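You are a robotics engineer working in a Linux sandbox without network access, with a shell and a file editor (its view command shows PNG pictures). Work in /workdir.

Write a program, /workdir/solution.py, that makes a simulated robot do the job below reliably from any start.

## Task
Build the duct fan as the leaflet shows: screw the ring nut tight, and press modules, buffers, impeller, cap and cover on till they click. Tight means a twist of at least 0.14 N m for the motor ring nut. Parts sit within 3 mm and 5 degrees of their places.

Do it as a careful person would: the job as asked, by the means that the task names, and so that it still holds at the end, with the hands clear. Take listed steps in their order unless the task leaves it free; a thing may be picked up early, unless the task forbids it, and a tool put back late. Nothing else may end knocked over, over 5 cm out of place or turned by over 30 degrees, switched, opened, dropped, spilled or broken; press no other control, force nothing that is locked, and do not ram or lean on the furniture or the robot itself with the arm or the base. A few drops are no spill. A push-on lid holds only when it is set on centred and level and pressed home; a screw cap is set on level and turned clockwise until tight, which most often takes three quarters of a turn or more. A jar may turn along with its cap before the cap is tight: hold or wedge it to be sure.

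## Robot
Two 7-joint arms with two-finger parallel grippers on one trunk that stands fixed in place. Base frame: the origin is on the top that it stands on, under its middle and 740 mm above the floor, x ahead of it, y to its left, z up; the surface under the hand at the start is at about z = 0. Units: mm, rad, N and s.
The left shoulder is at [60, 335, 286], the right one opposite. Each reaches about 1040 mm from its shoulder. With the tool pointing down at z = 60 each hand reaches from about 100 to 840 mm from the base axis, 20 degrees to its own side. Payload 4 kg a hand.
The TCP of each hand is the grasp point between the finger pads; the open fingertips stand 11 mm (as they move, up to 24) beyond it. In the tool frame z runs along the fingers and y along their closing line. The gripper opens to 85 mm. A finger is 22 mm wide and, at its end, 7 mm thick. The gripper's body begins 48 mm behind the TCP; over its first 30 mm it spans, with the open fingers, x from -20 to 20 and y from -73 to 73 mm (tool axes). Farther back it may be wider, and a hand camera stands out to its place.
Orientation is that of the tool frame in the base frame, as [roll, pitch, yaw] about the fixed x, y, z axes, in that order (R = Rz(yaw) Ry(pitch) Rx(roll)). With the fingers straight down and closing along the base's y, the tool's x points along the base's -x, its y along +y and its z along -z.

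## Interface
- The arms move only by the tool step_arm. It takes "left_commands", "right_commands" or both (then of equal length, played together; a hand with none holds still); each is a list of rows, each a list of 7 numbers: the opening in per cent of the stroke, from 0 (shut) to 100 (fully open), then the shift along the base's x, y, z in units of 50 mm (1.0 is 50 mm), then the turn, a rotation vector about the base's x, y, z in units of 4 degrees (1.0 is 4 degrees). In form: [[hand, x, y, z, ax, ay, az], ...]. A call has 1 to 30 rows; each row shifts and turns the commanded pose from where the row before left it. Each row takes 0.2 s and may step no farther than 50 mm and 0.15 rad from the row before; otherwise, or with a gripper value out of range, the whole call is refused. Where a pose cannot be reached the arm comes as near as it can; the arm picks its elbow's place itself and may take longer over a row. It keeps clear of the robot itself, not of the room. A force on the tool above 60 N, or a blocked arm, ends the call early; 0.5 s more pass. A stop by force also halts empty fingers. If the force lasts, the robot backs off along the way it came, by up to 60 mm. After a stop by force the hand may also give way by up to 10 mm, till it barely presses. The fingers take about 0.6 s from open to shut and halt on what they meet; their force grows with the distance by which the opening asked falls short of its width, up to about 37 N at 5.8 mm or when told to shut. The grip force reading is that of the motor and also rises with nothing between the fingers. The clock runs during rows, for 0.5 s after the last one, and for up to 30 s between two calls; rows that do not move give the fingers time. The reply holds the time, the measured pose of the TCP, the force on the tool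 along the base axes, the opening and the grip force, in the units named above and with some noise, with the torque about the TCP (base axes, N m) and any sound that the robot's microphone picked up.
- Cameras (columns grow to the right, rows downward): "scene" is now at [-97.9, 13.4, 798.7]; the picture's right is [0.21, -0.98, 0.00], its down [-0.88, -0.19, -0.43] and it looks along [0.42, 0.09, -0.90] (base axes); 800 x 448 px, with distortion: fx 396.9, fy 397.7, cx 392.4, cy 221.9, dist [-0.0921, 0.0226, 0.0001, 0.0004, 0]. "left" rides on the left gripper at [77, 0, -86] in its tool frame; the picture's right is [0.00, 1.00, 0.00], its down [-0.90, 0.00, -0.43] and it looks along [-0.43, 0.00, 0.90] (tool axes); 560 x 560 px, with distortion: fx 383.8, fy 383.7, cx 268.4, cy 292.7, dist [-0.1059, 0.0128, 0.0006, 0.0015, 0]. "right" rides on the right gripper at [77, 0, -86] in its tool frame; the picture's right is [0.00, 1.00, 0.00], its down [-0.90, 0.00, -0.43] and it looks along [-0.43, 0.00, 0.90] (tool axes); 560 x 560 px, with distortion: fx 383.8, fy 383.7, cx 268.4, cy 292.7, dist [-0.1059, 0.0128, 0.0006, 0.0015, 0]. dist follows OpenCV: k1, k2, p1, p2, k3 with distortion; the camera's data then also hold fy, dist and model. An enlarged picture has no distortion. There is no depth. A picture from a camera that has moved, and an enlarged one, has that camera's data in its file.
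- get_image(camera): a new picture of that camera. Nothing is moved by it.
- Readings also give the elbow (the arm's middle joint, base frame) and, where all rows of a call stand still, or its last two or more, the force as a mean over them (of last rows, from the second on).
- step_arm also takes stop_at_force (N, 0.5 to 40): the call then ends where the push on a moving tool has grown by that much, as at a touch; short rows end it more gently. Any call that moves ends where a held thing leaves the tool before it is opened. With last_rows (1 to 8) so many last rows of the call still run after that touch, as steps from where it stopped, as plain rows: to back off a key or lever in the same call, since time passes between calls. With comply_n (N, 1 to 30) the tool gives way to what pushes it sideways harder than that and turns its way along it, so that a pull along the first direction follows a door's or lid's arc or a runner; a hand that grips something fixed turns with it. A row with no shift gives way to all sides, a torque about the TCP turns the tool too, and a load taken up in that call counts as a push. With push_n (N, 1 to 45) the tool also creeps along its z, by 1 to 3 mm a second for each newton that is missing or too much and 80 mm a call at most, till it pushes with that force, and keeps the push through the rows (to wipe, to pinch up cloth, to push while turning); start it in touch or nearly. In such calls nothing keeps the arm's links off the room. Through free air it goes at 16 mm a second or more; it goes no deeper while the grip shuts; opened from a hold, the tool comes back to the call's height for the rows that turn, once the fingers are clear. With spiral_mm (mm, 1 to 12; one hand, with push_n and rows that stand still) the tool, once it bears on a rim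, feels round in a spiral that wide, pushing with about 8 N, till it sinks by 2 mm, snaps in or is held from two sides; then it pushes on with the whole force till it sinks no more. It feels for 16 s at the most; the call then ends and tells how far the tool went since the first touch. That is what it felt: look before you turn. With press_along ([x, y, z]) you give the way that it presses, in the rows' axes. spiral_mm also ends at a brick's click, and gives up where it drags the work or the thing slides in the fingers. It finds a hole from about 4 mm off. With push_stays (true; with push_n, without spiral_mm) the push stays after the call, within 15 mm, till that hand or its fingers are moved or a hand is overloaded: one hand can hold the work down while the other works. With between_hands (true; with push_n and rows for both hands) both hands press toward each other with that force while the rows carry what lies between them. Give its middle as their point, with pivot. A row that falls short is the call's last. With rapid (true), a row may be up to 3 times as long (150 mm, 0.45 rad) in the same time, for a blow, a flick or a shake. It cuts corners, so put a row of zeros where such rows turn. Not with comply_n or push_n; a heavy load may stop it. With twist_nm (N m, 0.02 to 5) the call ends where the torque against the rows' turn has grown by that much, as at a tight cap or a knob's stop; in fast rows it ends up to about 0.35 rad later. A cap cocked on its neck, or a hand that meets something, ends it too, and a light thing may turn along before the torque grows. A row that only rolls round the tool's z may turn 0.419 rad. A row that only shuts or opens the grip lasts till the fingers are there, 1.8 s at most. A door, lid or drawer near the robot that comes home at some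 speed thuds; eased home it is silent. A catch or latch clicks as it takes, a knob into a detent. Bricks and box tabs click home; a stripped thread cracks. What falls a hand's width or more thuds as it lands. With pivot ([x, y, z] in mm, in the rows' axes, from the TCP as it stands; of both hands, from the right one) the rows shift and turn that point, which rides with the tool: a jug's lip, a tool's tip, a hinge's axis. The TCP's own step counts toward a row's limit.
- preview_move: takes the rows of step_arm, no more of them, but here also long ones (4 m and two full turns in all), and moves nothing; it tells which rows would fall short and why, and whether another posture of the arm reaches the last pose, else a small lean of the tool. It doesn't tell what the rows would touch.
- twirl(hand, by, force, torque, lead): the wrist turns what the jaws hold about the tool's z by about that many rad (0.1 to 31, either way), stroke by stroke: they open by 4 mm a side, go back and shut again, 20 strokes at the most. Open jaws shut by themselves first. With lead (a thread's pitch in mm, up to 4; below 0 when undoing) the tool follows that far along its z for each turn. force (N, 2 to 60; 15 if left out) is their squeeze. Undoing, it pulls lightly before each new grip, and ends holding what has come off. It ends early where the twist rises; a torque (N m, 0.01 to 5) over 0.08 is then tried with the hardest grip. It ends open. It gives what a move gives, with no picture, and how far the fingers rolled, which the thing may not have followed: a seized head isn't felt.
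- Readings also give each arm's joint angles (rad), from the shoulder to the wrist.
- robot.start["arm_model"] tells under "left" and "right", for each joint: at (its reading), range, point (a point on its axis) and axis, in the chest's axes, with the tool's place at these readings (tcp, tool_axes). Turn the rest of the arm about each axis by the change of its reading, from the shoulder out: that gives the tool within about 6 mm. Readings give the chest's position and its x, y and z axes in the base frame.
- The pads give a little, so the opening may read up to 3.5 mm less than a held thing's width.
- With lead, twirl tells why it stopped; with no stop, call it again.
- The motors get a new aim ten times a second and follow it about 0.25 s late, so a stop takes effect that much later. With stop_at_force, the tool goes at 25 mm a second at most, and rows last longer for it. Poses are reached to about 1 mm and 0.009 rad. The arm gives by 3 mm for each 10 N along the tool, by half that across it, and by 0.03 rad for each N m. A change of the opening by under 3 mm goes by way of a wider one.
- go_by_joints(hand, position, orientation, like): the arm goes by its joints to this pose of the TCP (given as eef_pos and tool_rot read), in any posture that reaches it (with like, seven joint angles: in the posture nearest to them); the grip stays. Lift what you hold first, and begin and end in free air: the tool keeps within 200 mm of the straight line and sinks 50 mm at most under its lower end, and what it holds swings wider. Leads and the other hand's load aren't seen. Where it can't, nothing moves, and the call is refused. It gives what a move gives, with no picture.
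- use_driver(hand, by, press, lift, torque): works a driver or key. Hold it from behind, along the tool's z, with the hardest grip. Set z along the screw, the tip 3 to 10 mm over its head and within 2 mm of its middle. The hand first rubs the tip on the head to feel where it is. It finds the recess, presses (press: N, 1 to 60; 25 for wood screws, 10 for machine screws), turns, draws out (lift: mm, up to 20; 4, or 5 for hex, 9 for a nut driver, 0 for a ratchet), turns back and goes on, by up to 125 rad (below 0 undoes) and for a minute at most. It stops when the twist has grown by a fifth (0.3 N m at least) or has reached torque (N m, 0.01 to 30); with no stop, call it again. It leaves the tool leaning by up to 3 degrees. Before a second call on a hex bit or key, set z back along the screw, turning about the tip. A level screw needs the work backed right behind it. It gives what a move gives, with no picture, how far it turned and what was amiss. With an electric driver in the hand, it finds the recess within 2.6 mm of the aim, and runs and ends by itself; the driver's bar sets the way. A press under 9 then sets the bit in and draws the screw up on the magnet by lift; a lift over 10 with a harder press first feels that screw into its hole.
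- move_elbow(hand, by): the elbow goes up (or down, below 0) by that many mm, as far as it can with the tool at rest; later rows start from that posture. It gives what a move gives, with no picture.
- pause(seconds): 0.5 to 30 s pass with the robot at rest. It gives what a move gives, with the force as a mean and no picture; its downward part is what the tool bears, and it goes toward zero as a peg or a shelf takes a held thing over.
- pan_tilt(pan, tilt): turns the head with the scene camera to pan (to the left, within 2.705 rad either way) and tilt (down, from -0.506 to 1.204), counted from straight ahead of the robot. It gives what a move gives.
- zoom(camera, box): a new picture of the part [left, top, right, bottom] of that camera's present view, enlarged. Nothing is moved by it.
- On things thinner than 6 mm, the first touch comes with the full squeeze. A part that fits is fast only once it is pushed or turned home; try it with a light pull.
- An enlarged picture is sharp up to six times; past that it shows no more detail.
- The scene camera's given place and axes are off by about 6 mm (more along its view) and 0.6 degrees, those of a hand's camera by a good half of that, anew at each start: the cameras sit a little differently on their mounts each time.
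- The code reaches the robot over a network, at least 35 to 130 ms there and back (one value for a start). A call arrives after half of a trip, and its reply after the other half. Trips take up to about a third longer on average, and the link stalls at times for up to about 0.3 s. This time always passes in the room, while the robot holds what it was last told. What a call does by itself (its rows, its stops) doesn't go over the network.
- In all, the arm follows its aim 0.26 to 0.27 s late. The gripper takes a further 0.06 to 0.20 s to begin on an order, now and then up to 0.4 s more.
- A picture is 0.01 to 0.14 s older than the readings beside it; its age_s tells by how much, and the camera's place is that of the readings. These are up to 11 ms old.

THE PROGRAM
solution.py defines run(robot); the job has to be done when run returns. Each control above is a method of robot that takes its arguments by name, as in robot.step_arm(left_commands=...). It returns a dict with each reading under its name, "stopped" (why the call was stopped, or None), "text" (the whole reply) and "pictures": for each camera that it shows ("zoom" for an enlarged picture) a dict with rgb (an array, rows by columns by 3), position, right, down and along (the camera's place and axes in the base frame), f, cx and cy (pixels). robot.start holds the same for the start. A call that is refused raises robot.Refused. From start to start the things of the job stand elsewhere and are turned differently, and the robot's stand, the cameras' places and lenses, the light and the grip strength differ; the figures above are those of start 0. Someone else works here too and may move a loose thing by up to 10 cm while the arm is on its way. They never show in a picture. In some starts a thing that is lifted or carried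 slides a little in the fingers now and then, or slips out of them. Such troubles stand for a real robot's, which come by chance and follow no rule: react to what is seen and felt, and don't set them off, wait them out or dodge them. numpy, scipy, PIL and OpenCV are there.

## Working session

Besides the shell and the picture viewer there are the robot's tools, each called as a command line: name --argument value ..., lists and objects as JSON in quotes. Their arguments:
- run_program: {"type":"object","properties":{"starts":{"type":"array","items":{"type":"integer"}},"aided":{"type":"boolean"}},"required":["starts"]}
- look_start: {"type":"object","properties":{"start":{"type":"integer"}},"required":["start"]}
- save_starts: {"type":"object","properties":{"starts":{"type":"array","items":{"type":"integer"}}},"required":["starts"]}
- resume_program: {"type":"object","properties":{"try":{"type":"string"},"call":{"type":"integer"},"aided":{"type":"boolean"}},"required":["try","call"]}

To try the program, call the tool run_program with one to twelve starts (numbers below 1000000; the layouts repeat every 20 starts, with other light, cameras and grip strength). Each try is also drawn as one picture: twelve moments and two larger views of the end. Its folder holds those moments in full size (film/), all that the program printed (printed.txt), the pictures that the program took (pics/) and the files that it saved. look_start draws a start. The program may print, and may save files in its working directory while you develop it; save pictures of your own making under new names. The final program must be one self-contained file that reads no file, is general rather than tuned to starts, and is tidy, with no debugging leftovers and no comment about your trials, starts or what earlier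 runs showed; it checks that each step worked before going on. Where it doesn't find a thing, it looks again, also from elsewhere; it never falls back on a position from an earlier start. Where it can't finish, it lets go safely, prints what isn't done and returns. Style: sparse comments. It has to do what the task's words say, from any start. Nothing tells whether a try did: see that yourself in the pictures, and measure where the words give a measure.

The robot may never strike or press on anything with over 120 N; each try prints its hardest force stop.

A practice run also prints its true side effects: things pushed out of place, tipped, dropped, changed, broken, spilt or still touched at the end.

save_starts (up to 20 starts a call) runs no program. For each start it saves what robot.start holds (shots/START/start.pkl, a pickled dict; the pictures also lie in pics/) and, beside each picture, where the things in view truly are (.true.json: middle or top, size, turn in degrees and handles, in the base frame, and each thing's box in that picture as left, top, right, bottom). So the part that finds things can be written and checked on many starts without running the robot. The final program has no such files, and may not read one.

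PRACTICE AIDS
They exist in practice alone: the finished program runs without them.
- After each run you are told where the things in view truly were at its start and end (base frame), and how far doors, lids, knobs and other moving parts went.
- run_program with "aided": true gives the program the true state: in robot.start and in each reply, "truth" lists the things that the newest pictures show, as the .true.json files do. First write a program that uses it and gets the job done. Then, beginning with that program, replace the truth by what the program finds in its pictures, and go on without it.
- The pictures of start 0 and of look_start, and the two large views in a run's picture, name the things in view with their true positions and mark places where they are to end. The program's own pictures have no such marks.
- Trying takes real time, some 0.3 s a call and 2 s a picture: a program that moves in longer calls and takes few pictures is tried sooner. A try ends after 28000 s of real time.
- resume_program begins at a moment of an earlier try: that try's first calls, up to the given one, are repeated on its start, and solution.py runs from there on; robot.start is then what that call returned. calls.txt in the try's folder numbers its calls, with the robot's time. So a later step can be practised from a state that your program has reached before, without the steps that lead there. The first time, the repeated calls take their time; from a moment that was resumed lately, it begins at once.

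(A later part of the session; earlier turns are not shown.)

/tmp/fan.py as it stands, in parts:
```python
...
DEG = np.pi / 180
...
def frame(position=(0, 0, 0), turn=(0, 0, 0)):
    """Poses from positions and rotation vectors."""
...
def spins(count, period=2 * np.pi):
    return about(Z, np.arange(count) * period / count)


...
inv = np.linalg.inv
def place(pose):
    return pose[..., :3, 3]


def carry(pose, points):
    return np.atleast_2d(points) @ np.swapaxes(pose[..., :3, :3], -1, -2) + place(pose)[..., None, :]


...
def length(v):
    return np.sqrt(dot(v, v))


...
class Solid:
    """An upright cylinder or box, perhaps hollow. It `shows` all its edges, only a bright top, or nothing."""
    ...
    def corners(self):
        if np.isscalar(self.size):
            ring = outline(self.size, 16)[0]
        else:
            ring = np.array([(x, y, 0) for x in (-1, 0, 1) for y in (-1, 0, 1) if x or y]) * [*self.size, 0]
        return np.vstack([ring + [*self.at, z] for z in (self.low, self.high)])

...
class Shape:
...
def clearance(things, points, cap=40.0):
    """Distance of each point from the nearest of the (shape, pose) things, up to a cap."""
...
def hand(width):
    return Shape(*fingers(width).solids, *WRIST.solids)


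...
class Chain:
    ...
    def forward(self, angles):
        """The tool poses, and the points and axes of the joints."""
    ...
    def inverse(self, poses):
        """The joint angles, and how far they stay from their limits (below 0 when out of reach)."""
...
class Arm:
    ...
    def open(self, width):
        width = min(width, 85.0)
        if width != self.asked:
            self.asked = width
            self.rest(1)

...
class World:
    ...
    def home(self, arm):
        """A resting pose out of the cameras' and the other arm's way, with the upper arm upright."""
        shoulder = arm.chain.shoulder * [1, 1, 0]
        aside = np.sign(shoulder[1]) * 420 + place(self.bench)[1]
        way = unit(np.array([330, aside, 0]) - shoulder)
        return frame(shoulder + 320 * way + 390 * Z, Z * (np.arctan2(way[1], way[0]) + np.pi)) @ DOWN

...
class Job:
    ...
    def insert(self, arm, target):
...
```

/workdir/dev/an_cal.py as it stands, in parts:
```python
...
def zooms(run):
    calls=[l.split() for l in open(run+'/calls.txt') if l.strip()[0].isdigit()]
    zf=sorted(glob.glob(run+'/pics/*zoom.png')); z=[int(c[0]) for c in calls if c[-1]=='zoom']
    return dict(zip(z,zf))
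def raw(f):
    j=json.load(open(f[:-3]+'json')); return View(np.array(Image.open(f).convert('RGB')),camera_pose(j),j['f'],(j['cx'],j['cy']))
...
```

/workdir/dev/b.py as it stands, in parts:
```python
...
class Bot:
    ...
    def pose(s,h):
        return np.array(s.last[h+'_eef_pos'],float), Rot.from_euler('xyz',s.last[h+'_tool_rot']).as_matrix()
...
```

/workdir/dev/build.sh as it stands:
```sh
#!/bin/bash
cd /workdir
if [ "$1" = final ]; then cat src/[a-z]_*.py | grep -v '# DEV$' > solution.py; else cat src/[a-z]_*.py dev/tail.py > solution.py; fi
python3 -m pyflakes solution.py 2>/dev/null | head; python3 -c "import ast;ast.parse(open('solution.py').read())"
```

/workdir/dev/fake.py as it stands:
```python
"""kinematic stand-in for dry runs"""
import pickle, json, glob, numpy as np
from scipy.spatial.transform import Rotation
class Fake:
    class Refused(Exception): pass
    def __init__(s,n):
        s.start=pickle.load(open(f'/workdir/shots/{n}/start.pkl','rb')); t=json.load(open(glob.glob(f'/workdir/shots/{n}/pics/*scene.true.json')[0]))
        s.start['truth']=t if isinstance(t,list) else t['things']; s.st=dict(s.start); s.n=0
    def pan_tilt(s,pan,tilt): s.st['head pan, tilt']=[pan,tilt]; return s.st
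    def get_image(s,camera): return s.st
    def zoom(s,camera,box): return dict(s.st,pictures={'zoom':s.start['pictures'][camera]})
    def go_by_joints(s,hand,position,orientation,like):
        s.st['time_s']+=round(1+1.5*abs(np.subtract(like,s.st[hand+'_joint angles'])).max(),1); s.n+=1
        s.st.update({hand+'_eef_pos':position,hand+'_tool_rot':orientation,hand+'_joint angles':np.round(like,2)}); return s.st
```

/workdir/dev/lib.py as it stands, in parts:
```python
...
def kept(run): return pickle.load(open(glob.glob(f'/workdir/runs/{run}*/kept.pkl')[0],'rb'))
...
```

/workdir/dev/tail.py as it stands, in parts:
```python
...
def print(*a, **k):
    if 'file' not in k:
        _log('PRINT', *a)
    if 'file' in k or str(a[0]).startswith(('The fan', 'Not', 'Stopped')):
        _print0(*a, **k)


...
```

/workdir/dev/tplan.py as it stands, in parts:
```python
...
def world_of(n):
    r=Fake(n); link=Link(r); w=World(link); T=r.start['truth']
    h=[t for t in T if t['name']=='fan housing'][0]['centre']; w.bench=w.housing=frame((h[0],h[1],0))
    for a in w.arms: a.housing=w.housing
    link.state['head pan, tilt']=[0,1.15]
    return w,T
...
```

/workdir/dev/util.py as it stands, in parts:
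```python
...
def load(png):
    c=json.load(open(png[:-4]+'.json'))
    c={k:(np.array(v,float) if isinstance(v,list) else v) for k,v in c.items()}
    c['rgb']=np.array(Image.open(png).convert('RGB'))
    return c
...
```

```bash
cd /workdir; dev/build.sh; grep -E 'STOP|leant|heard' runs/042_*/log.txt | cut -c1-250 | head; for d in runs/042_*; do echo $d; grep -E 'FALSE|= inspected' $d/log.txt | sed -E 's/.*FALSE\? ([0-9.]{4}).* mid/  cand \1/; s/.*= inspected/     ->/' | cut -c1-110 | paste - - | sed -E 's/ +/ /g' | cut -c1-170; done; grep go_by runs/042_start135/log.txt | awk '{print $1,$2,$6,$7,$11,$12,$13,$14}' | tail -45 | tr '\n' ';'
```

```text
runs/042_start121
 cand 0.77 [550.96 -8.39 18.61] lean 95.3 err [283.96 191.61 1.61] true tilt 0	 -> False right rubber buffer sup 0.12 ev -52 d001_inspect_rubber_buffer mid [550.96 -8.39 
 cand 0.65 [433.26 -39.32 19.42] lean 102.5 err [166.26 160.68 2.42] true tilt 0	 -> False right rubber buffer sup 0.00 ev -1 d002_inspect_rubber_buffer mid [433.26 -39.3
 cand 0.65 [328.1 380.25 20.58] lean 118.0 err [230.1 369.25 12.58] true tilt 0	 -> False left rubber buffer sup 0.00 ev -1 d003_inspect_rubber_buffer mid [328.1 380.25 2
 cand 0.80 [453.98 455.59 18.25] lean 92.5 err [355.98 444.59 10.25] true tilt 0	 -> False left rubber buffer sup 0.13 ev -62 d004_inspect_rubber_buffer mid [453.98 455.5
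 cand 0.71 [420.5 -10. 17.97] lean 89.6 err [153.5 190. 0.97] true tilt 0	 -> False right rubber buffer sup 0.00 ev -1 d005_inspect_rubber_buffer mid [420.5 -10. 17.97] l
 cand 0.81 [484.78 451.97 19.26] lean 101.1 err [386.78 440.97 11.26] true tilt 0	 -> True left rubber buffer sup 0.47 ev 23 d006_inspect_rubber_buffer mid [504.16 429.28
runs/042_start123
 cand 0.70 [426.97 301.82 18.7 ] lean 96.0 err [134.97 303.82 1.7 ] true tilt 0	 -> False left rubber buffer sup 0.00 ev -1 d001_inspect_rubber_buffer mid [426.97 301.82 
 cand 0.73 [283.66 561.24 20.13] lean 110.7 err [ -8.34 563.24 3.13] true tilt 0	 -> True left rubber buffer sup 0.58 ev 41 d002_inspect_rubber_buffer mid [296.61 559.21 
 cand 0.73 [ 90.5 -60.87 7.9 ] lean 0.0 err [-0.5 1.13 -0.1 ] true tilt 0	 -> True left rubber buffer sup 0.75 ev 123 d003_inspect_rubber_buffer mid [ 90.45 -61.52 7.9 ] 
 cand 0.67 [237.57 599.7 17.94] lean 90.1 err [-54.43 601.7 0.94] true tilt 0	 -> False left rubber buffer sup 0.31 ev 3 d004_inspect_rubber_buffer mid [237.57 599.7 17.9
 cand 0.60 [479.4 381.86 19.93] lean 108.2 err [187.4 383.86 2.93] true tilt 0	 -> False left rubber buffer sup 0.13 ev -40 d005_inspect_rubber_buffer mid [479.4 381.86 1
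runs/042_start125
 cand 0.70 [ 498.17 -363.44 18.41] lean 93.7 err [29.17 56.56 1.41] true tilt 0	 -> False right rubber buffer sup 0.24 ev -10 d001_inspect_rubber_buffer mid [ 498.17 -363
 cand 0.81 [264.22 103.44 20.19] lean 68.4 err [ 32.22 243.44 3.19] true tilt 0	 -> False left rubber buffer sup 0.22 ev -21 d002_inspect_rubber_buffer mid [264.22 103.44
 cand 0.91 [332.94 324.87 19.7 ] lean 74.4 err [100.94 464.87 2.7 ] true tilt 0	 -> False left rubber buffer sup 0.16 ev -15 d003_inspect_rubber_buffer mid [332.94 324.87
 cand 0.63 [345.29 368.94 20.17] lean 111.4 err [113.29 508.94 3.17] true tilt 0	 -> False left rubber buffer sup 0.15 ev -24 d004_inspect_rubber_buffer mid [345.29 368.9
runs/042_start127
 cand 0.63 [547.18 361.84 18.08] lean 88.8 err [ 84.18 405.84 1.08] true tilt 0	 -> False left rubber buffer sup 0.17 ev -24 d001_inspect_rubber_buffer mid [547.18 361.84
 cand 0.71 [295.35 342.65 19.24] lean 100.8 err [-167.65 386.65 2.24] true tilt 0	 -> False left rubber buffer sup 0.20 ev -4 d002_inspect_rubber_buffer mid [295.35 342.6
 cand 0.67 [ 210.64 -121.62 19.96] lean 108.6 err [-51.36 -16.62 2.96] true tilt 0	 -> True left rubber buffer sup 0.54 ev 20 d003_inspect_rubber_buffer mid [ 208.07 -125
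 cand 0.67 [333.4 516.63 18.63] lean 95.5 err [-129.6 560.63 1.63] true tilt 0	 -> False left rubber buffer sup 0.08 ev -6 d004_inspect_rubber_buffer mid [333.4 516.63 18
 cand 0.76 [ 396.36 -255.51 18.22] lean 87.7 err [52.36 57.49 1.22] true tilt 0	 -> True right rubber buffer sup 0.85 ev 39 d005_inspect_rubber_buffer mid [ 380.86 -233.7
 cand 0.71 [492.13 388.01 19.89] lean 107.9 err [ 29.13 432.01 2.89] true tilt 0	 -> False left rubber buffer sup 0.14 ev -9 d006_inspect_rubber_buffer mid [492.13 388.01
runs/042_start128
 cand 0.76 [548.06 311.51 18.34] lean 86.9 err [340.06 450.51 1.34] true tilt 0	 -> False left rubber buffer sup 0.23 ev -15 d001_inspect_rubber_buffer mid [548.06 311.51
 cand 0.69 [550.09 311.43 18.27] lean 92.6 err [342.09 450.43 1.27] true tilt 0	 -> False left rubber buffer sup 0.17 ev -23 d002_inspect_rubber_buffer mid [550.09 311.43
 cand 1.05 [264.05 357.78 19.28] lean 101.3 err [184.05 454.78 11.28] true tilt 0	 -> False left rubber buffer sup 0.31 ev 4 d003_inspect_rubber_buffer mid [264.05 357.78
 cand 0.87 [251.44 32.59 18. ] lean 89.4 err [ 43.44 171.59 1. ] true tilt 0	 -> False left rubber buffer sup 0.00 ev -1 d004_inspect_rubber_buffer mid [251.44 32.59 18. 
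 cand 0.84 [315.71 397.47 19.5 ] lean 76.7 err [107.71 536.47 2.5 ] true tilt 0	 -> False left rubber buffer sup 0.22 ev -6 d005_inspect_rubber_buffer mid [315.71 397.47 
 cand 0.70 [549.86 316.24 18.37] lean 93.4 err [341.86 455.24 1.37] true tilt 0	 -> True left rubber buffer sup 0.49 ev 38 d006_inspect_rubber_buffer mid [549.61 308.39 1
runs/042_start130
 cand 0.61 [228.72 84.2 18.11] lean 88.6 err [-94.28 287.2 1.11] true tilt 0	 -> False right rubber buffer sup 0.00 ev -1 d001_inspect_rubber_buffer mid [228.72 84.2 18.1
 cand 0.96 [215.41 449.11 18.16] lean 91.8 err [-107.59 652.11 1.16] true tilt 0	 -> True left rubber buffer sup 0.65 ev 47 d002_inspect_rubber_buffer mid [214.87 446.08 
 cand 0.75 [ 202.04 -357.02 16.9 ] lean 0.0 err [ 0.04 -0.02 -0.1 ] true tilt 0	 -> True right rubber buffer sup 0.85 ev 134 d003_inspect_rubber_buffer mid [ 202.07 -357.
 cand 0.72 [444.74 241.82 19.88] lean 107.6 err [121.74 444.82 2.88] true tilt 0	 -> False left rubber buffer sup 0.28 ev -6 d004_inspect_rubber_buffer mid [444.74 241.82
 cand 0.63 [364.55 482.21 9.39] lean 86.5 err [ 41.55 685.21 -7.61] true tilt 0	 -> False left rubber buffer sup 0.27 ev -13 d005_inspect_rubber_buffer mid [364.55 482.21
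 cand 0.72 [ 226.59 -403.04 18.39] lean 93.5 err [ 24.59 -46.04 1.39] true tilt 0	 -> False right rubber buffer sup 0.33 ev 1 d006_inspect_rubber_buffer mid [ 226.59 -403
runs/042_start134
 cand 0.94 [417.82 335.63 19.65] lean 74.9 err [ 10.82 520.63 2.65] true tilt 0	 -> False left rubber buffer sup 0.00 ev -1 d001_inspect_rubber_buffer mid [417.82 335.63 
 cand 0.61 [205.26 -86.27 18.47] lean 85.8 err [ 0.26 171.73 1.47] true tilt 0	 -> False left rubber buffer sup 0.00 ev -1 d002_inspect_rubber_buffer mid [205.26 -86.27 1
 cand 0.73 [487.28 106.58 18.6 ] lean 84.8 err [ 80.28 291.58 1.6 ] true tilt 0	 -> False left rubber buffer sup 0.11 ev -64 d003_inspect_rubber_buffer mid [487.28 106.58
 cand 0.83 [211.29 334.53 19.68] lean 105.2 err [-195.71 519.53 2.68] true tilt 0	 -> False left rubber buffer sup 0.33 ev 14 d004_inspect_rubber_buffer mid [211.29 334.5
 cand 0.76 [497.98 165.51 19.3 ] lean 101.4 err [ 90.98 350.51 2.3 ] true tilt 0	 -> False left rubber buffer sup 0.09 ev -47 d005_inspect_rubber_buffer mid [497.98 165.5
 cand 0.73 [506.5 148.86 18.67] lean 95.8 err [ 99.5 333.86 1.67] true tilt 0	 -> True left rubber buffer sup 0.55 ev 39 d006_inspect_rubber_buffer mid [495.7 152.21 10.4
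runs/042_start135
 cand 0.62 [ 312.56 -350.29 16.9 ] lean 0.0 err [ 0.56 -0.29 -0.1 ] true tilt 0	 -> True right rubber buffer sup 0.89 ev 126 d001_inspect_rubber_buffer mid [ 311.82 -350.
 cand 0.78 [496.36 161.72 18.16] lean 91.7 err [184.36 511.72 1.16] true tilt 0	 -> False left rubber buffer sup 0.31 ev 2 d002_inspect_rubber_buffer mid [496.36 161.72 1
 cand 0.66 [ 376.54 -193.89 17.94] lean 90.2 err [ 64.54 156.11 0.94] true tilt 0	 -> False right rubber buffer sup 0.00 ev -1 d003_inspect_rubber_buffer mid [ 376.54 -19
 cand 0.91 [ 324.76 -517.73 20.37] lean 114.4 err [-79.24 14.27 3.37] true tilt 0	 -> True right rubber buffer sup 0.58 ev 35 d004_inspect_rubber_buffer mid [ 321.95 -513
 cand 0.78 [498.99 149.47 18.2 ] lean 87.9 err [186.99 499.47 1.2 ] true tilt 0	 -> True left rubber buffer sup 0.40 ev 33 d005_inspect_rubber_buffer mid [498.64 142.73 1
 cand 0.78 [225.41 228.05 19.16] lean 100.1 err [-86.59 578.05 2.16] true tilt 0	 -> True left rubber buffer sup 0.41 ev 16 d006_inspect_rubber_buffer mid [214.18 197.43 
[ 71 32] go_by_joints 'position': '[ 291. -291.;[ 74 32] go_by_joints 'position': '[ 420. -222.;[ 77 33] go_by_joints 'position': '[ 313. -532.;[ 78 33] go_by_joints 'position': '[439. 138. 249.]'};[ 81 33] go_by_joints 'position': '[453. 104. 123.]'};[ 84 33] go_by_joints 'position': '[472. 230. 123.]'};[ 87 34] go_by_joints 'position': '[438. 149. 134.]'};[ 90 34] go_by_joints 'position': '[474. 201. 134.]'};[ 93 36] go_by_joints 'position': '[379. 287. 390.]'};[ 95 36] go_by_joints 'position': '[184. 49. 229.]'};[ 98 38] go_by_joints 'position': '[379. 287. 390.]'};[ 99 38] go_by_joints 'position': '[ 339. -325.;[ 102 39] go_by_joints 'position': '[ 406. -261.;[ 105 39] go_by_joints 'position': '[ 378. -186.;[ 108 40] go_by_joints 'position': '[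 328. -248.;[ 111 41] go_by_joints 'position': '[ 308. -151.;[ 114 42] go_by_joints 'position': '[ 216. -528.;[ 117 43] go_by_joints 'position': '[ 380. -564.;[ 120 43] go_by_joints 'position': '[ 334. -445.;[ 123 44] go_by_joints 'position': '[ 313. -532.;[ 124 44] go_by_joints 'position': '[407. 142. 249.]'};[ 127 45] go_by_joints 'position': '[467. 154. 133.]'};[ 130 45] go_by_joints 'position': '[500. 159. 137.]'};[ 133 46] go_by_joints 'position': '[407. 131. 158.]'};[ 136 47] go_by_joints 'position': '[464. 35. 144.]'};[ 140 48] go_by_joints 'position': '[379. 287. 390.]'};[ 141 48] go_by_joints 'position': '[ 601. -373.;[ 144 49] go_by_joints 'position': '[263. -26. 306.]'};[ 145 49] go_by_joints 'position': '[179. 246. 175.]'};[ 148 50] go_by_joints 'position': '[174. 17. 306.]'};[ 149 50] go_by_joints 'position': '[ 313. -532.;[ 150 50] go_by_joints 'position': '[265. 244. 190.]'};[ 153 50] go_by_joints 'position': '[256. 211. 142.]'};[ 156 51] go_by_joints 'position': '[219. 109. 117.]'};[ 159 51] go_by_joints 'position': '[132. 133. 117.]'};[ 163 52] go_by_joints 'position': '[379. 287. 390.]'};[ 165 52] go_by_joints 'position': '[206. -87. 229.]'};[ 168 53] go_by_joints 'position': '[379. 287. 390.]'};[ 169 53] go_by_joints 'position': '[ 198. -526.;[ 172 53] go_by_joints 'position': '[ 236. -536.;[ 175 54] go_by_joints 'position': '[ 313. -532.;[ 176 54] go_by_joints 'position': '[346. 100. 249.]'};[ 179 54] go_by_joints 'position': '[379. 287. 390.]'};[ 180 54] go_by_joints 'position': '[264. 56. 227.]'};[ 183 54] go_by_joints 'position': '[ 575. -431.;
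```

```bash
cd /workdir; python3 - <<'E'
import pickle
d=pickle.load(open('runs/042_start135/surveys.pkl','rb'))
print([(t['centre'],t.get('size')) for t in d['truth'] if 'leaflet' in t['name']][:3]); print([t['centre'][1] for t in d['truth'] if 'leaflet' in t['name']])
k=pickle.load(open('runs/042_start135/kept.pkl','rb'))
print([(n,[t['centre'] for t in v['truth'] if 'leaflet' in t['name']]) for n,v in k.items()])
E
grep -E '^\[ *(14[0-5]|18[0-9]) ' runs/042_start135/log.txt | cut -c1-200
```

```text
[([627.0, -161.0, 133.0], [420.0, 193.0, 265.0]), ([627.0, -161.0, 133.0], [420.0, 193.0, 265.0]), ([627.0, -161.0, 133.0], [420.0, 193.0, 265.0])]
[-161.0, -161.0, -161.0, -161.0, -161.0, -161.0, -161.0, -158.0, -147.0, -147.0, -147.0, -147.0]
[('d001_inspect_rubber_buffer', [[627.0, -161.0, 133.0]]), ('d002_inspect_rubber_buffer', [[627.0, -161.0, 133.0]]), ('d003_inspect_rubber_buffer', [[627.0, -161.0, 133.0]]), ('d004_inspect_rubber_buffer', [[627.0, -161.0, 133.0]]), ('d005_inspect_rubber_buffer', [[627.0, -161.0, 133.0]]), ('d006_inspect_rubber_buffer', [])]
[ 140 t= 263.3 cpu=   48]     go_by_joints left {'hand': 'left', 'position': '[379. 287. 390.]'} -> pos [379.  287.4 390.6] F [-0.1 -0.1 -0.4] Tz -0.04 open 84.9 q3/7 0.061 0.017  
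[ 141 t= 265.9 cpu=   48]     go_by_joints right {'hand': 'right', 'position': '[ 601. -373.  227.]'} -> pos [ 600.9 -373.   227.3] F [ 0.2 -0.8  0.2] Tz -0.06 open 85.2 q3/7 -0.033 -1.646  
[ 142 t= 267.1 cpu=   48]     pause {'seconds': 0.5}
[ 143 t= 267.1 cpu=   48]     zoom {'camera': 'right', 'box': [0, 0, 459, 459]}
[ 144 t= 271.5 cpu=   49]     go_by_joints right {'hand': 'right', 'position': '[263. -26. 306.]'} -> pos [262.2 -26.6 306.1] F [0.2 0.5 0. ] Tz 0.03 open 85.2 q3/7 -0.002 -0.864  
[ 145 t= 274.0 cpu=   49]     go_by_joints right {'hand': 'right', 'position': '[179. 246. 175.]'} -> pos [178.1 246.3 174.2] F [-0.7 -0.1  0. ] Tz 0.01 open 85.2 q3/7 0.003 -0.66  
[ 180 t= 343.6 cpu=   54]     go_by_joints right {'hand': 'right', 'position': '[264.  56. 227.]'} -> pos [263.1  55.9 226.8] F [ 0.3  0.  -0.5] Tz 0.02 open 85.2 q3/7 -0.037 -0.194  
[ 181 t= 344.7 cpu=   54]     pause {'seconds': 0.5}
[ 182 t= 344.7 cpu=   54]     zoom {'camera': 'right', 'box': [0, 0, 472, 472]}
[ 183 t= 349.1 cpu=   54]     go_by_joints right {'hand': 'right', 'position': '[ 575. -431.  228.]'} -> pos [ 575.1 -431.4  227.9] F [-0.2 -0.3 -0.3] Tz 0.01 open 85.2 q3/7 0.019 0.07  
[ 184 t= 350.2 cpu=   54]     pause {'seconds': 0.5}
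[ 185 t= 350.2 cpu=   54]     zoom {'camera': 'right', 'box': [91, 0, 560, 469]}
```

View /workdir/runs/042_start135/film.png

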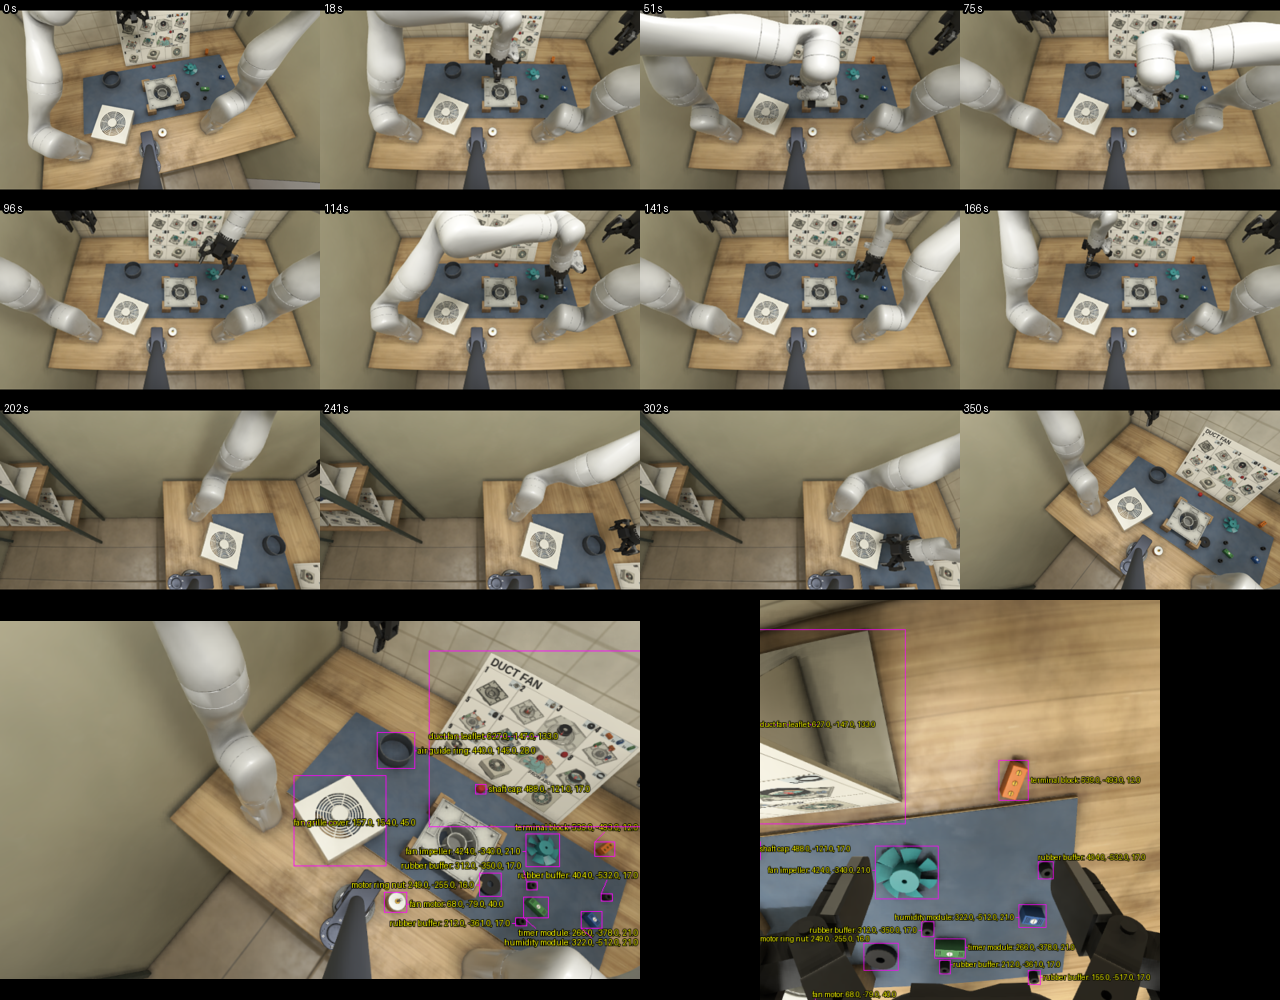

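```bash
cd /workdir; cat > dev/an_leaf.py <<'E'
import sys; sys.path.insert(0,'/workdir/dev')
from tplan import *
from an_cal import zooms, raw
run='runs/042_start135'; w,T=world_of(15)
zs=zooms(run); print({k:v[-12:] for k,v in zs.items() if 135<k<150})
arm=w.arms[1]
k=[k for k in zs if 140<k<145][0]
v=raw(zs[k]); pose=v.pose@inv(arm.mount); print(pose)
true=[(Shape(Solid((90,210),0,328,at=(90,0))),frame((530,-161,0),36*DEG*Y))]
dense=np.vstack([np.linspace(s.corners()[:len(s.corners())//2],s.corners()[len(s.corners())//2:],12).reshape(-1,3) for s in hand(85.).solids])
def gaps(P,q): return [clearance(t,carry(P,pts),200.).min(1).round() for t,pts in (([w.leaflet],hand(85.).corners),(true,dense))]
q1=arm.chain.inverse(pose[None])[0][0]; print(q1)
homes=w.home(arm)@spins(12); qh=arm.chain.inverse(homes)[0]; q0=qh[abs(qh[:,6]-q1[6]).argmin()]
import re
L=[l for l in open(run+'/log.txt') if 'go_by_joints right' in l and int(l[1:5])<=144]
print(L[-3][-40:],L[-2][-40:],L[-1][-40:])
q7=float(L[-3].split()[-1]); q0=qh[abs(qh[:,6]-q7).argmin()]
for a,b in (q0,q1),(q1,np.array([q1[0]+0,0.15,0,1.7,0,np.pi-1.85,-0.864])):
    if b is not q1: 
        best=min(np.linspace(-2,2,400),key=lambda x:length(place(arm.chain.forward(np.r_[x,b[1:]][None])[0][0])-[263,-26,306])); b=np.r_[best,b[1:]]
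    path=np.linspace(a,b,16); P=arm.chain.forward(path)[0]
    print(a,b); print(*gaps(P,path),sep='\n')
E
timeout 200 python3 dev/an_leaf.py; cp $(python3 -c "
import sys; sys.path.insert(0,'dev')
from an_cal import zooms
z=zooms('runs/042_start135'); print([v for k,v in z.items() if 140<k<145][0])") /tmp/m.png
```

```text
{138: '165_zoom.png', 143: '170_zoom.png', 147: '175_zoom.png'}
[[  -0.14   -0.99   -0.    600.04]
 [  -0.99    0.14   -0.   -374.  ]
 [   0.      0.     -1.    227.08]
 [   0.      0.      0.      1.  ]]
[-0.08  0.61  0.    1.26  0.    1.27 -1.63]
 Tz -0.02 open 85.2 q3/7 0.063 -1.555  
 Tz -0.06 open 85.2 q3/7 -0.033 -1.646  
  Tz 0.03 open 85.2 q3/7 -0.002 -0.864  

[-0.68  0.02  0.    1.57 -0.    1.55 -1.55] [-0.08  0.61  0.    1.26  0.    1.27 -1.63]
[200. 200. 200. 200. 200. 200. 200. 193. 170. 147. 124. 102.  80.  58.  37.  17.]
[200. 200. 200. 200. 200. 200. 200. 200. 179. 156. 134. 111.  89.  68.  47.  27.]
[-0.08  0.61  0.    1.26  0.    1.27 -1.63] [ 0.98  0.15  0.    1.7   0.    1.29 -0.86]
[ 17.  30.  43.  59.  77.  98. 120. 145. 171. 198. 200. 200. 200. 200. 200. 200.]
[ 27.  39.  53.  69.  87. 107. 130. 155. 181. 200. 200. 200. 200. 200. 200. 200.]
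```

View /tmp/m.png

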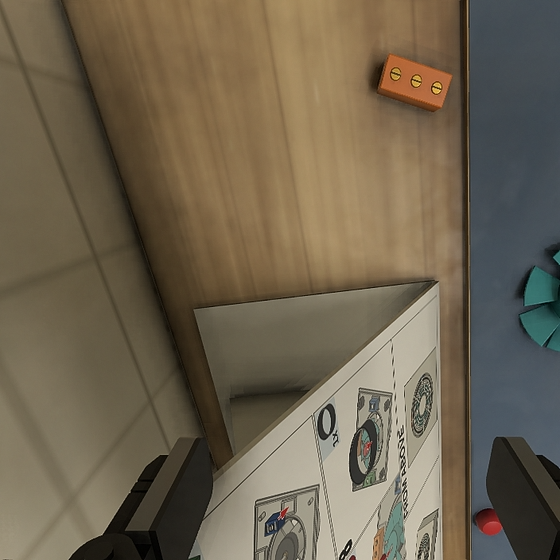

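```bash
cd /workdir; wc -l src/*; cat src/a_geom.py src/b_models.py
```

```text
  248 src/a_geom.py
  132 src/b_models.py
  342 src/c_vision.py
  314 src/d_arm.py
  306 src/e_world.py
  179 src/f_plan.py
  283 src/g_job.py
 1804 total
"""Builds the duct fan. Every part is found by eye, measured in the fingers and fitted by feel.

Lengths are in mm, angles in rad, poses are 4 x 4 matrices in the base frame.
"""
import re
from dataclasses import dataclass
from functools import lru_cache
from itertools import chain, combinations, islice, product

import cv2
import numpy as np
from scipy.optimize import least_squares
from scipy.spatial.transform import Rotation

X, Y, Z = np.eye(3)
DEG = np.pi / 180


class Trouble(Exception):
    """A step did not work out."""


class Blocked(Trouble):
    """The arm cannot go where it is asked to, and has not moved there."""


class Missing(Trouble):
    """A part is nowhere to be seen."""


# ---------------------------------------------------------------- geometry

def frame(position=(0, 0, 0), turn=(0, 0, 0)):
    """Poses from positions and rotation vectors."""
    position, turn = np.broadcast_arrays(np.asarray(position, float), np.asarray(turn, float))
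    pose = np.zeros(position.shape[:-1] + (4, 4))
    pose[..., :3, :3] = Rotation.from_rotvec(np.array(turn).reshape(-1, 3)).as_matrix().reshape(turn.shape + (3,))
    pose[..., :3, 3] = position
    pose[..., 3, 3] = 1
    return pose


def about(axis, angles):
    return frame(turn=np.multiply.outer(angles, axis))


def spins(count, period=2 * np.pi):
    return about(Z, np.arange(count) * period / count)


def from_axes(position, axes):
    return frame(position, Rotation.from_matrix(np.array(axes, float).T).as_rotvec())


def products(*poses):
    """Every product of one pose from each of the sets."""
    result = np.eye(4)[None]
    for factor in poses:
        result = (result[:, None] @ np.reshape(factor, (1, -1, 4, 4))).reshape(-1, 4, 4)
    return result


inv = np.linalg.inv


def place(pose):
    return pose[..., :3, 3]


def carry(pose, points):
    return np.atleast_2d(points) @ np.swapaxes(pose[..., :3, :3], -1, -2) + place(pose)[..., None, :]


def lowest(pose, points):
    return (pose[..., 2, :3] @ points.T).min(-1) + pose[..., 2, 3]


def raised(pose, by):
    return frame(np.multiply.outer(by, Z)) @ pose


def rotation_of(pose):
    return Rotation.from_matrix(pose[..., :3, :3]).as_rotvec()


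def length(v):
    return np.sqrt(dot(v, v))


def unit(v):
    return v / (length(v)[..., None] + 1e-12)


def dot(a, b):
    return np.einsum('...i,...i', a, b)


def angle_between(a, b):
    return np.arccos(np.clip(dot(unit(a), unit(b)), -1, 1))


def angle_about(axis, a, b):
    return np.arctan2(dot(axis, np.cross(a, b)), dot(a, b) - dot(a, axis) * dot(b, axis))


def pointing(position, way):
    """The pose at a position whose z axis is turned the shortest way to point along `way`."""
    return frame(position, unit(np.cross(Z, way) + 1e-9 * X) * angle_between(Z, way))


def lean(pose):
    """How far the z axis of a pose is off the vertical, pointing up."""
    return angle_between(pose[..., :3, 2], Z)


def outline(size, count):
    """Points, tangents and outward normals round a circle (a radius) or a rectangle (two half sides)."""
    if np.isscalar(size):
        a = np.arange(count) * 2 * np.pi / count
        normal = np.c_[np.cos(a), np.sin(a), 0 * a]
        points = normal * size
    else:
        normal = np.repeat([X, Y, -X, -Y], count // 4, axis=0)
        along = np.tile(np.linspace(-0.85, 0.85, count // 4), 4)
        points = (normal + np.cross(Z, normal) * along[:, None]) * [*size, 0]
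    return points, np.cross(Z, normal), normal


def outside(size, x, y):
    return np.hypot(x, y) - size if np.isscalar(size) else np.maximum(abs(x) - size[0], abs(y) - size[1])


@dataclass
class Solid:
    """An upright cylinder or box, perhaps hollow. It `shows` all its edges, only a bright top, or nothing."""
    size: object
    low: float
    high: float
    hole: object = None
    at: tuple = (0, 0)
    shows: str = 'all'
    opaque: bool = True

    def distance(self, points):
        x, y, z = points[..., 0] - self.at[0], points[..., 1] - self.at[1], points[..., 2]
        side = outside(self.size, x, y)
        if self.hole is not None:
            side = np.maximum(side, -outside(self.hole, x, y))
        end = np.maximum(self.low - z, z - self.high)
        return np.hypot(np.maximum(side, 0), np.maximum(end, 0)) + np.minimum(np.maximum(side, end), 0)

    def corners(self):
        if np.isscalar(self.size):
            ring = outline(self.size, 16)[0]
        else:
            ring = np.array([(x, y, 0) for x in (-1, 0, 1) for y in (-1, 0, 1) if x or y]) * [*self.size, 0]
        return np.vstack([ring + [*self.at, z] for z in (self.low, self.high)])

    def edges(self, eyes, step):
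        """Yields points on the edges, their tangents, and the way to the darker side where that is known."""
        if self.shows == 'nothing':
            return
        top = self.shows == 'top'
        for size, sign in (self.size, 1), (self.hole, -1):
            if size is not None:
                points, tangents, normals = outline(size, 4 * max(4, round(1.6 * np.mean(size) / step)))
                for z in [self.high] if top else [self.low, self.high]:
                    yield points + [*self.at, z], tangents, normals * sign * top
        if not top:
            if np.isscalar(self.size):
                way = eyes[:, :2] - self.at
                spread = np.arccos(np.minimum(1, self.size / length(way)))
                a = np.arctan2(way[:, 1], way[:, 0]) + np.outer([-1, 1], spread)
                feet = self.size * np.stack([np.cos(a), np.sin(a), 0 * a], -1)[:, :, None]
            else:
                feet = np.array([(x, y, 0) for x in (-1, 1) for y in (-1, 1)]) * [*self.size, 0]
            for foot in feet:
                yield foot + [*self.at, 0] + np.outer(np.arange(self.low + step / 2, self.high, step), Z), Z, 0 * Z


def polar(radius, angle, z):
    return np.stack(np.broadcast_arrays(radius * np.cos(angle), radius * np.sin(angle), z), -1)


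@dataclass
class Line:
    """An edge drawn through some points. Seen from above, it is `darker` to its left (1) or its right (-1)."""
    points: np.ndarray
    darker: int = 0

    def edges(self, eyes, step):
        for start, end in zip(self.points, self.points[1:]):
            count = max(1, round(length(end - start) / step))
            tangent = unit(end - start)
            yield np.linspace(start, end, 2 * count + 1)[1::2], tangent, self.darker * np.cross(Z, tangent)


class Shape:
    def __init__(self, *solids, lines=(), step=None):
        self.solids, self.lines = solids, tuple(lines)
        self.corners = np.vstack([solid.corners() for solid in solids])
        self.middle = (self.corners.min(0) + self.corners.max(0)) / 2
        self.radius = length(self.corners - self.middle).max()
        self.step = step or self.radius / 12

    def distance(self, points):
        return np.min([solid.distance(points) for solid in self.solids], axis=0)

    def edges(self, eyes):
        """The edges as seen from each of the eyes, and an evenly spaced choice of their points in sight."""
        pieces = [np.broadcast_arrays(*piece, eyes[:, None])[:3]
                  for source in self.solids + self.lines for piece in source.edges(eyes, self.step)]
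        points, tangents, darker = (np.concatenate(column, 1) for column in zip(*pieces))
        steps = np.geomspace(1, self.radius, 14)[:, None]
        rays = points[:, :, None] + unit(eyes[:, None] - points)[:, :, None] * steps
        clear = np.min([solid.distance(rays) for solid in self.solids if solid.opaque], axis=(0, 3)) > -0.08
        broadside = length(np.cross(tangents, unit(eyes[:, None] - points)))
        return points, tangents, darker, clear & (np.arange(points.shape[1]) * 0.618 % 1 < 1.3 * broadside)


def turned_over(shape):
    return frame(shape.middle, np.pi * Y) @ frame(-shape.middle)


def clearance(things, points, cap=40.0):
    """Distance of each point from the nearest of the (shape, pose) things, up to a cap."""
    flat = points.reshape(-1, 3)
    result = np.full(len(flat), cap)
    for start, (shape, pose) in product(range(0, len(flat), 30000), things):
        batch = flat[start:start + 30000]
        near = start + np.flatnonzero(length(batch - carry(pose, shape.middle)[0]) < shape.radius + cap)
        if len(near):
            result[near] = np.minimum(result[near], shape.distance(carry(inv(pose), flat[near])))
    return result.reshape(points.shape[:-1])


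def gap(shape, poses, things):
    """How near the shape, at each of the poses, comes to the things."""
    room = clearance(things, carry(poses, shape.corners)).min(1)
    marks = np.vstack([carry(pose, other.corners) for other, pose in things])
    marks = marks[length(marks - place(poses).mean(0)) < 130 + length(np.ptp(place(poses), axis=0)) / 2]
    return np.minimum(room, clearance([(shape, np.eye(4))], carry(inv(poses), marks)).min(1, initial=np.inf))


def hidden(things, points, eye):
    """Whether one of the things is at each point or between it and the eye."""
    rays = points[:, None] + unit(eye - points)[:, None] * np.r_[0:12:2, 12:120:4][:, None]
    return clearance(things, rays, 1.0).min(1) < 0.4


# ---------------------------------------------------------------- the things

@dataclass
class Grip:
    """Pads `width` apart, centred on `centre`, with the fingertips `depth` beyond it."""
    width: float
    centre: tuple
    depth: float
    turns: np.ndarray


@dataclass(eq=False)
class Kind:
    """A part, with its origin under the middle of its foot.

    It meets its seat when its foot is at the height `entry`. It looks the same in so many
    `folds` of a turn (0: it is round), and if `keyed` it only fits in those.
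    """
    name: str
    colour: str
    shape: Shape
    grip: Grip
    seats: list
    entry: float
    folds: int = 0
    keyed: bool = False
    spare_grips: tuple = ()
    may_lie: bool = False
    reversible: bool = False
    clicks: bool = True


ROUND, ACROSS, ENDS = spins(24), spins(2), spins(2) @ about(Z, np.pi / 2)
BOARD_TOP, PLATE_TOP = 9, 68
PEGS = [(x, y) for x in (-66, 66) for y in (-66, 66)]


def module(name, colour, half, seat, screws=()):
    slots = [side * (half - 3.5 - 2.5 * k) for side in (-1, 1) for k in range(3) if not screws]
    vents = [Line(np.array([(x + 0.53 * edge, y, 22) for y in (-6, 6)]), edge) for x in slots for edge in (-1, 1)]
    heads = [Solid(3.2, 22, 22.8, at=(x, 0)) for x in screws] or [Solid(5.05, 22, 22.7, shows='top')]
    shape = Shape(Solid((half - 0.23, 8.75), 0, 22), *heads, lines=vents)
    spare = Grip(18, (0, 0, 11), 4, ACROSS), Grip(2 * half, (0, 0, 11), 4, ENDS)
    return Kind(name, colour, shape, Grip(18, (0, 0, 15), 5, ACROSS), [seat], 74.2, 2, True, spare, True)


def blade(angle):
    sweep = np.linspace(-1, 1, 6)
    return Line(np.vstack([polar(25, angle - 0.29, 3), polar(44, angle + 0.35 * sweep, 7.4 + 5.25 * sweep),
                           polar(25, angle + 0.29, 11.8)]))


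MOTOR = Kind('motor', 'steel',
             Shape(Solid(22, 0, 12.4), Solid(22, 12.4, 28.2), Solid(22, 28.2, 41.5),
                   Solid(20.5, 41.5, 42.4, shows='top'), Solid(5.85, 42.4, 47.2), Solid(2.95, 47.2, 78.5)),
             Grip(6, (0, 0, 62), 11, ROUND), [frame((0, 0, 33))], 64,
             spare_grips=(Grip(44, (0, 0, 26), 8, ROUND),), may_lie=True, clicks=False)
NUT = Kind('ring nut', 'dark', Shape(Solid(27.13, 0, 12, hole=24), Solid(26.3, 10.1, 13.2, hole=7.83)),
           Grip(54.5, (0, 0, 8.5), 4, ROUND), [frame((0, 0, 65))], 80, may_lie=True, clicks=False)
TERMINAL = module('terminal block', 'orange', 20, frame((67, 0, PLATE_TOP), Z * np.pi / 2), screws=(-13, 0, 13))
HUMIDITY = module('humidity module', 'blue', 16, frame((0, -67, PLATE_TOP)))
TIMER = module('timer module', 'green', 24, frame((0, 67, PLATE_TOP)))
BUFFER = Kind('rubber buffer', 'black', Shape(Solid(8.92, 0, 15.8, hole=3.73)),
              Grip(18, (0, 0, 12), 5, ROUND), [frame((*peg, PLATE_TOP)) for peg in PEGS], 79,
              may_lie=True, reversible=True)
IMPELLER = Kind('impeller', 'teal',
                Shape(Solid(19.85, 0, 24, shows='top'), Solid(3.25, 24, 24.1),
                      Solid(44, 0, 13, hole=19, shows='nothing', opaque=False),
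                      lines=map(blade, np.arange(7) * 2 * np.pi / 7)),
                Grip(39.5, (0, 0, 19.5), 4.5, ROUND), [frame((0, 0, 80))], 112, 7)
CAP = Kind('shaft cap', 'red', Shape(Solid(12, 0, 9.75), Solid(9, 9.75, 14, shows='top')),
           Grip(24, (0, 0, 8), 4, ROUND), [frame((0, 0, 104))], 112, may_lie=True)
RING = Kind('air guide ring', 'dark', Shape(Solid(50.46, 0, 37, hole=47.1)),
            Grip(3.5, (0, 48.8, 33), 5, ROUND), [frame((0, 0, PLATE_TOP))], 72.5,
            may_lie=True, reversible=True, clicks=False)
COVER = Kind('cover', 'white',
             Shape(Solid((86, 86), 0, 56.5), Solid(21.9, 56.5, 70, shows='top'), step=6,
                   lines=[Line(polar(61.9, np.linspace(0.1, 0.68, 5) + k * np.pi / 4, 56.5), 1) for k in range(8)]),
             Grip(44, (0, 0, 65), 5, ROUND), [frame((0, 0, PLATE_TOP))], 73.3, 4, True)
ORDER = MOTOR, NUT, TERMINAL, HUMIDITY, TIMER, BUFFER, IMPELLER, CAP, RING, COVER
PLAINEST_FIRST = IMPELLER, TERMINAL, HUMIDITY, TIMER, CAP, COVER, RING, NUT, MOTOR, BUFFER

HOUSING = Shape(Solid((86, 86), 0, PLATE_TOP, hole=46.85, shows='nothing'),
                Solid((82.4, 82.4), PLATE_TOP, 73.3, (80.3, 80.3), shows='top'),
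                Solid(52.97, PLATE_TOP, 72.5, 50.85, shows='top'),
                Solid(25.46, 0, 63.9, 22.13, shows='top'),
                Solid((11.77, 22.64), PLATE_TOP, 74.2, (9.33, 20.27), (67, 0), 'top'),
                Solid((18.54, 11.77), PLATE_TOP, 74.2, (16.29, 9.33), (0, -67), 'top'),
                Solid((26.53, 11.77), PLATE_TOP, 74.2, (24.28, 9.33), (0, 67), 'top'),
                *(Solid(3.15, PLATE_TOP, 78.7, at=peg, shows='top') for peg in PEGS), step=5)
CRADLE = Shape(*(Solid((26, 26), 0, PLATE_TOP, at=(x, y)) for x in (-73, 73) for y in (-73, 73)))
BOARD = Solid((180, 450), -50, BOARD_TOP, at=(50, 0))
BENCH = Shape(BOARD, Solid((1500, 1500), -100, 0))
WALLS = Shape(Solid((1000, 1500), 0, 1500, hole=(900, 648), at=(-430, 0)))
LEAFLET, LEAFLET_STAND = Shape(Solid((90, 246), 0, 335, at=(90, 0))), frame(243 * X, 36 * DEG * Y)
POLE = Shape(Solid((40, 20), 0, 400, at=(-22, 0)), Solid((95, 40), 400, 900, at=(-95, 0)))
POLE_FOOT = Shape(Solid(47, 0, 70), Solid((80, 24), 75, 130))

# Logarithmic red and blue against green, and the range of brightness against that of the board.
COLOURS = {'board': (-0.115, 0.15, -3, 3), 'wood': (0.175, -0.28, -3, 3), 'steel': (0, 0, -0.7, 3),
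           'dark': (0, 0, -3, 0.2), 'black': (0, 0, -3, -0.6), 'white': (0, 0, 0.35, 3),
           'blue': (-0.3, 0.38, -3, 3), 'green': (-0.46, -0.36, -3, 3), 'red': (1.08, 0.06, -3, 3),
           'teal': (-0.62, 0.05, -3, 3), 'orange': (0.6, -0.65, -3, 3)}


def tip(width):
    """How far the fingertips stand beyond the TCP at an opening."""
    return 11 + (np.sqrt(57.1 ** 2 - (width / 2 - 4.9) ** 2) - 43) * 13 / 13.9


@lru_cache(None)
def fingers(width):
    end = tip(width)
    blocks = [(11, 0, 7.5, 37.5, 0), (11, 7.5, 15, 37.5, 7), (19.5, 0, 33, 57, 36)]
    return Shape(Solid((20, 73), -100, -48),
                 *(Solid((half, (far - near) / 2), end - back, end - front, at=(0, side * (width + near + far) / 2))
                   for half, near, far, back, front in blocks for side in (-1, 1)))


WRIST = Shape(Solid(38, -170, -100), Solid(42, -260, -215), Solid((18, 14), -121, -83, at=(82, 0)),
              Solid((19, 46), -168, -142, at=(54, 0)), Solid((14, 15), -125, -82, at=(-43, 0)))


@lru_cache(None)
def hand(width):
    return Shape(*fingers(width).solids, *WRIST.solids)


DOWN = about(Y, np.pi)
CLUTTER = 100  # no loose part stands higher
```

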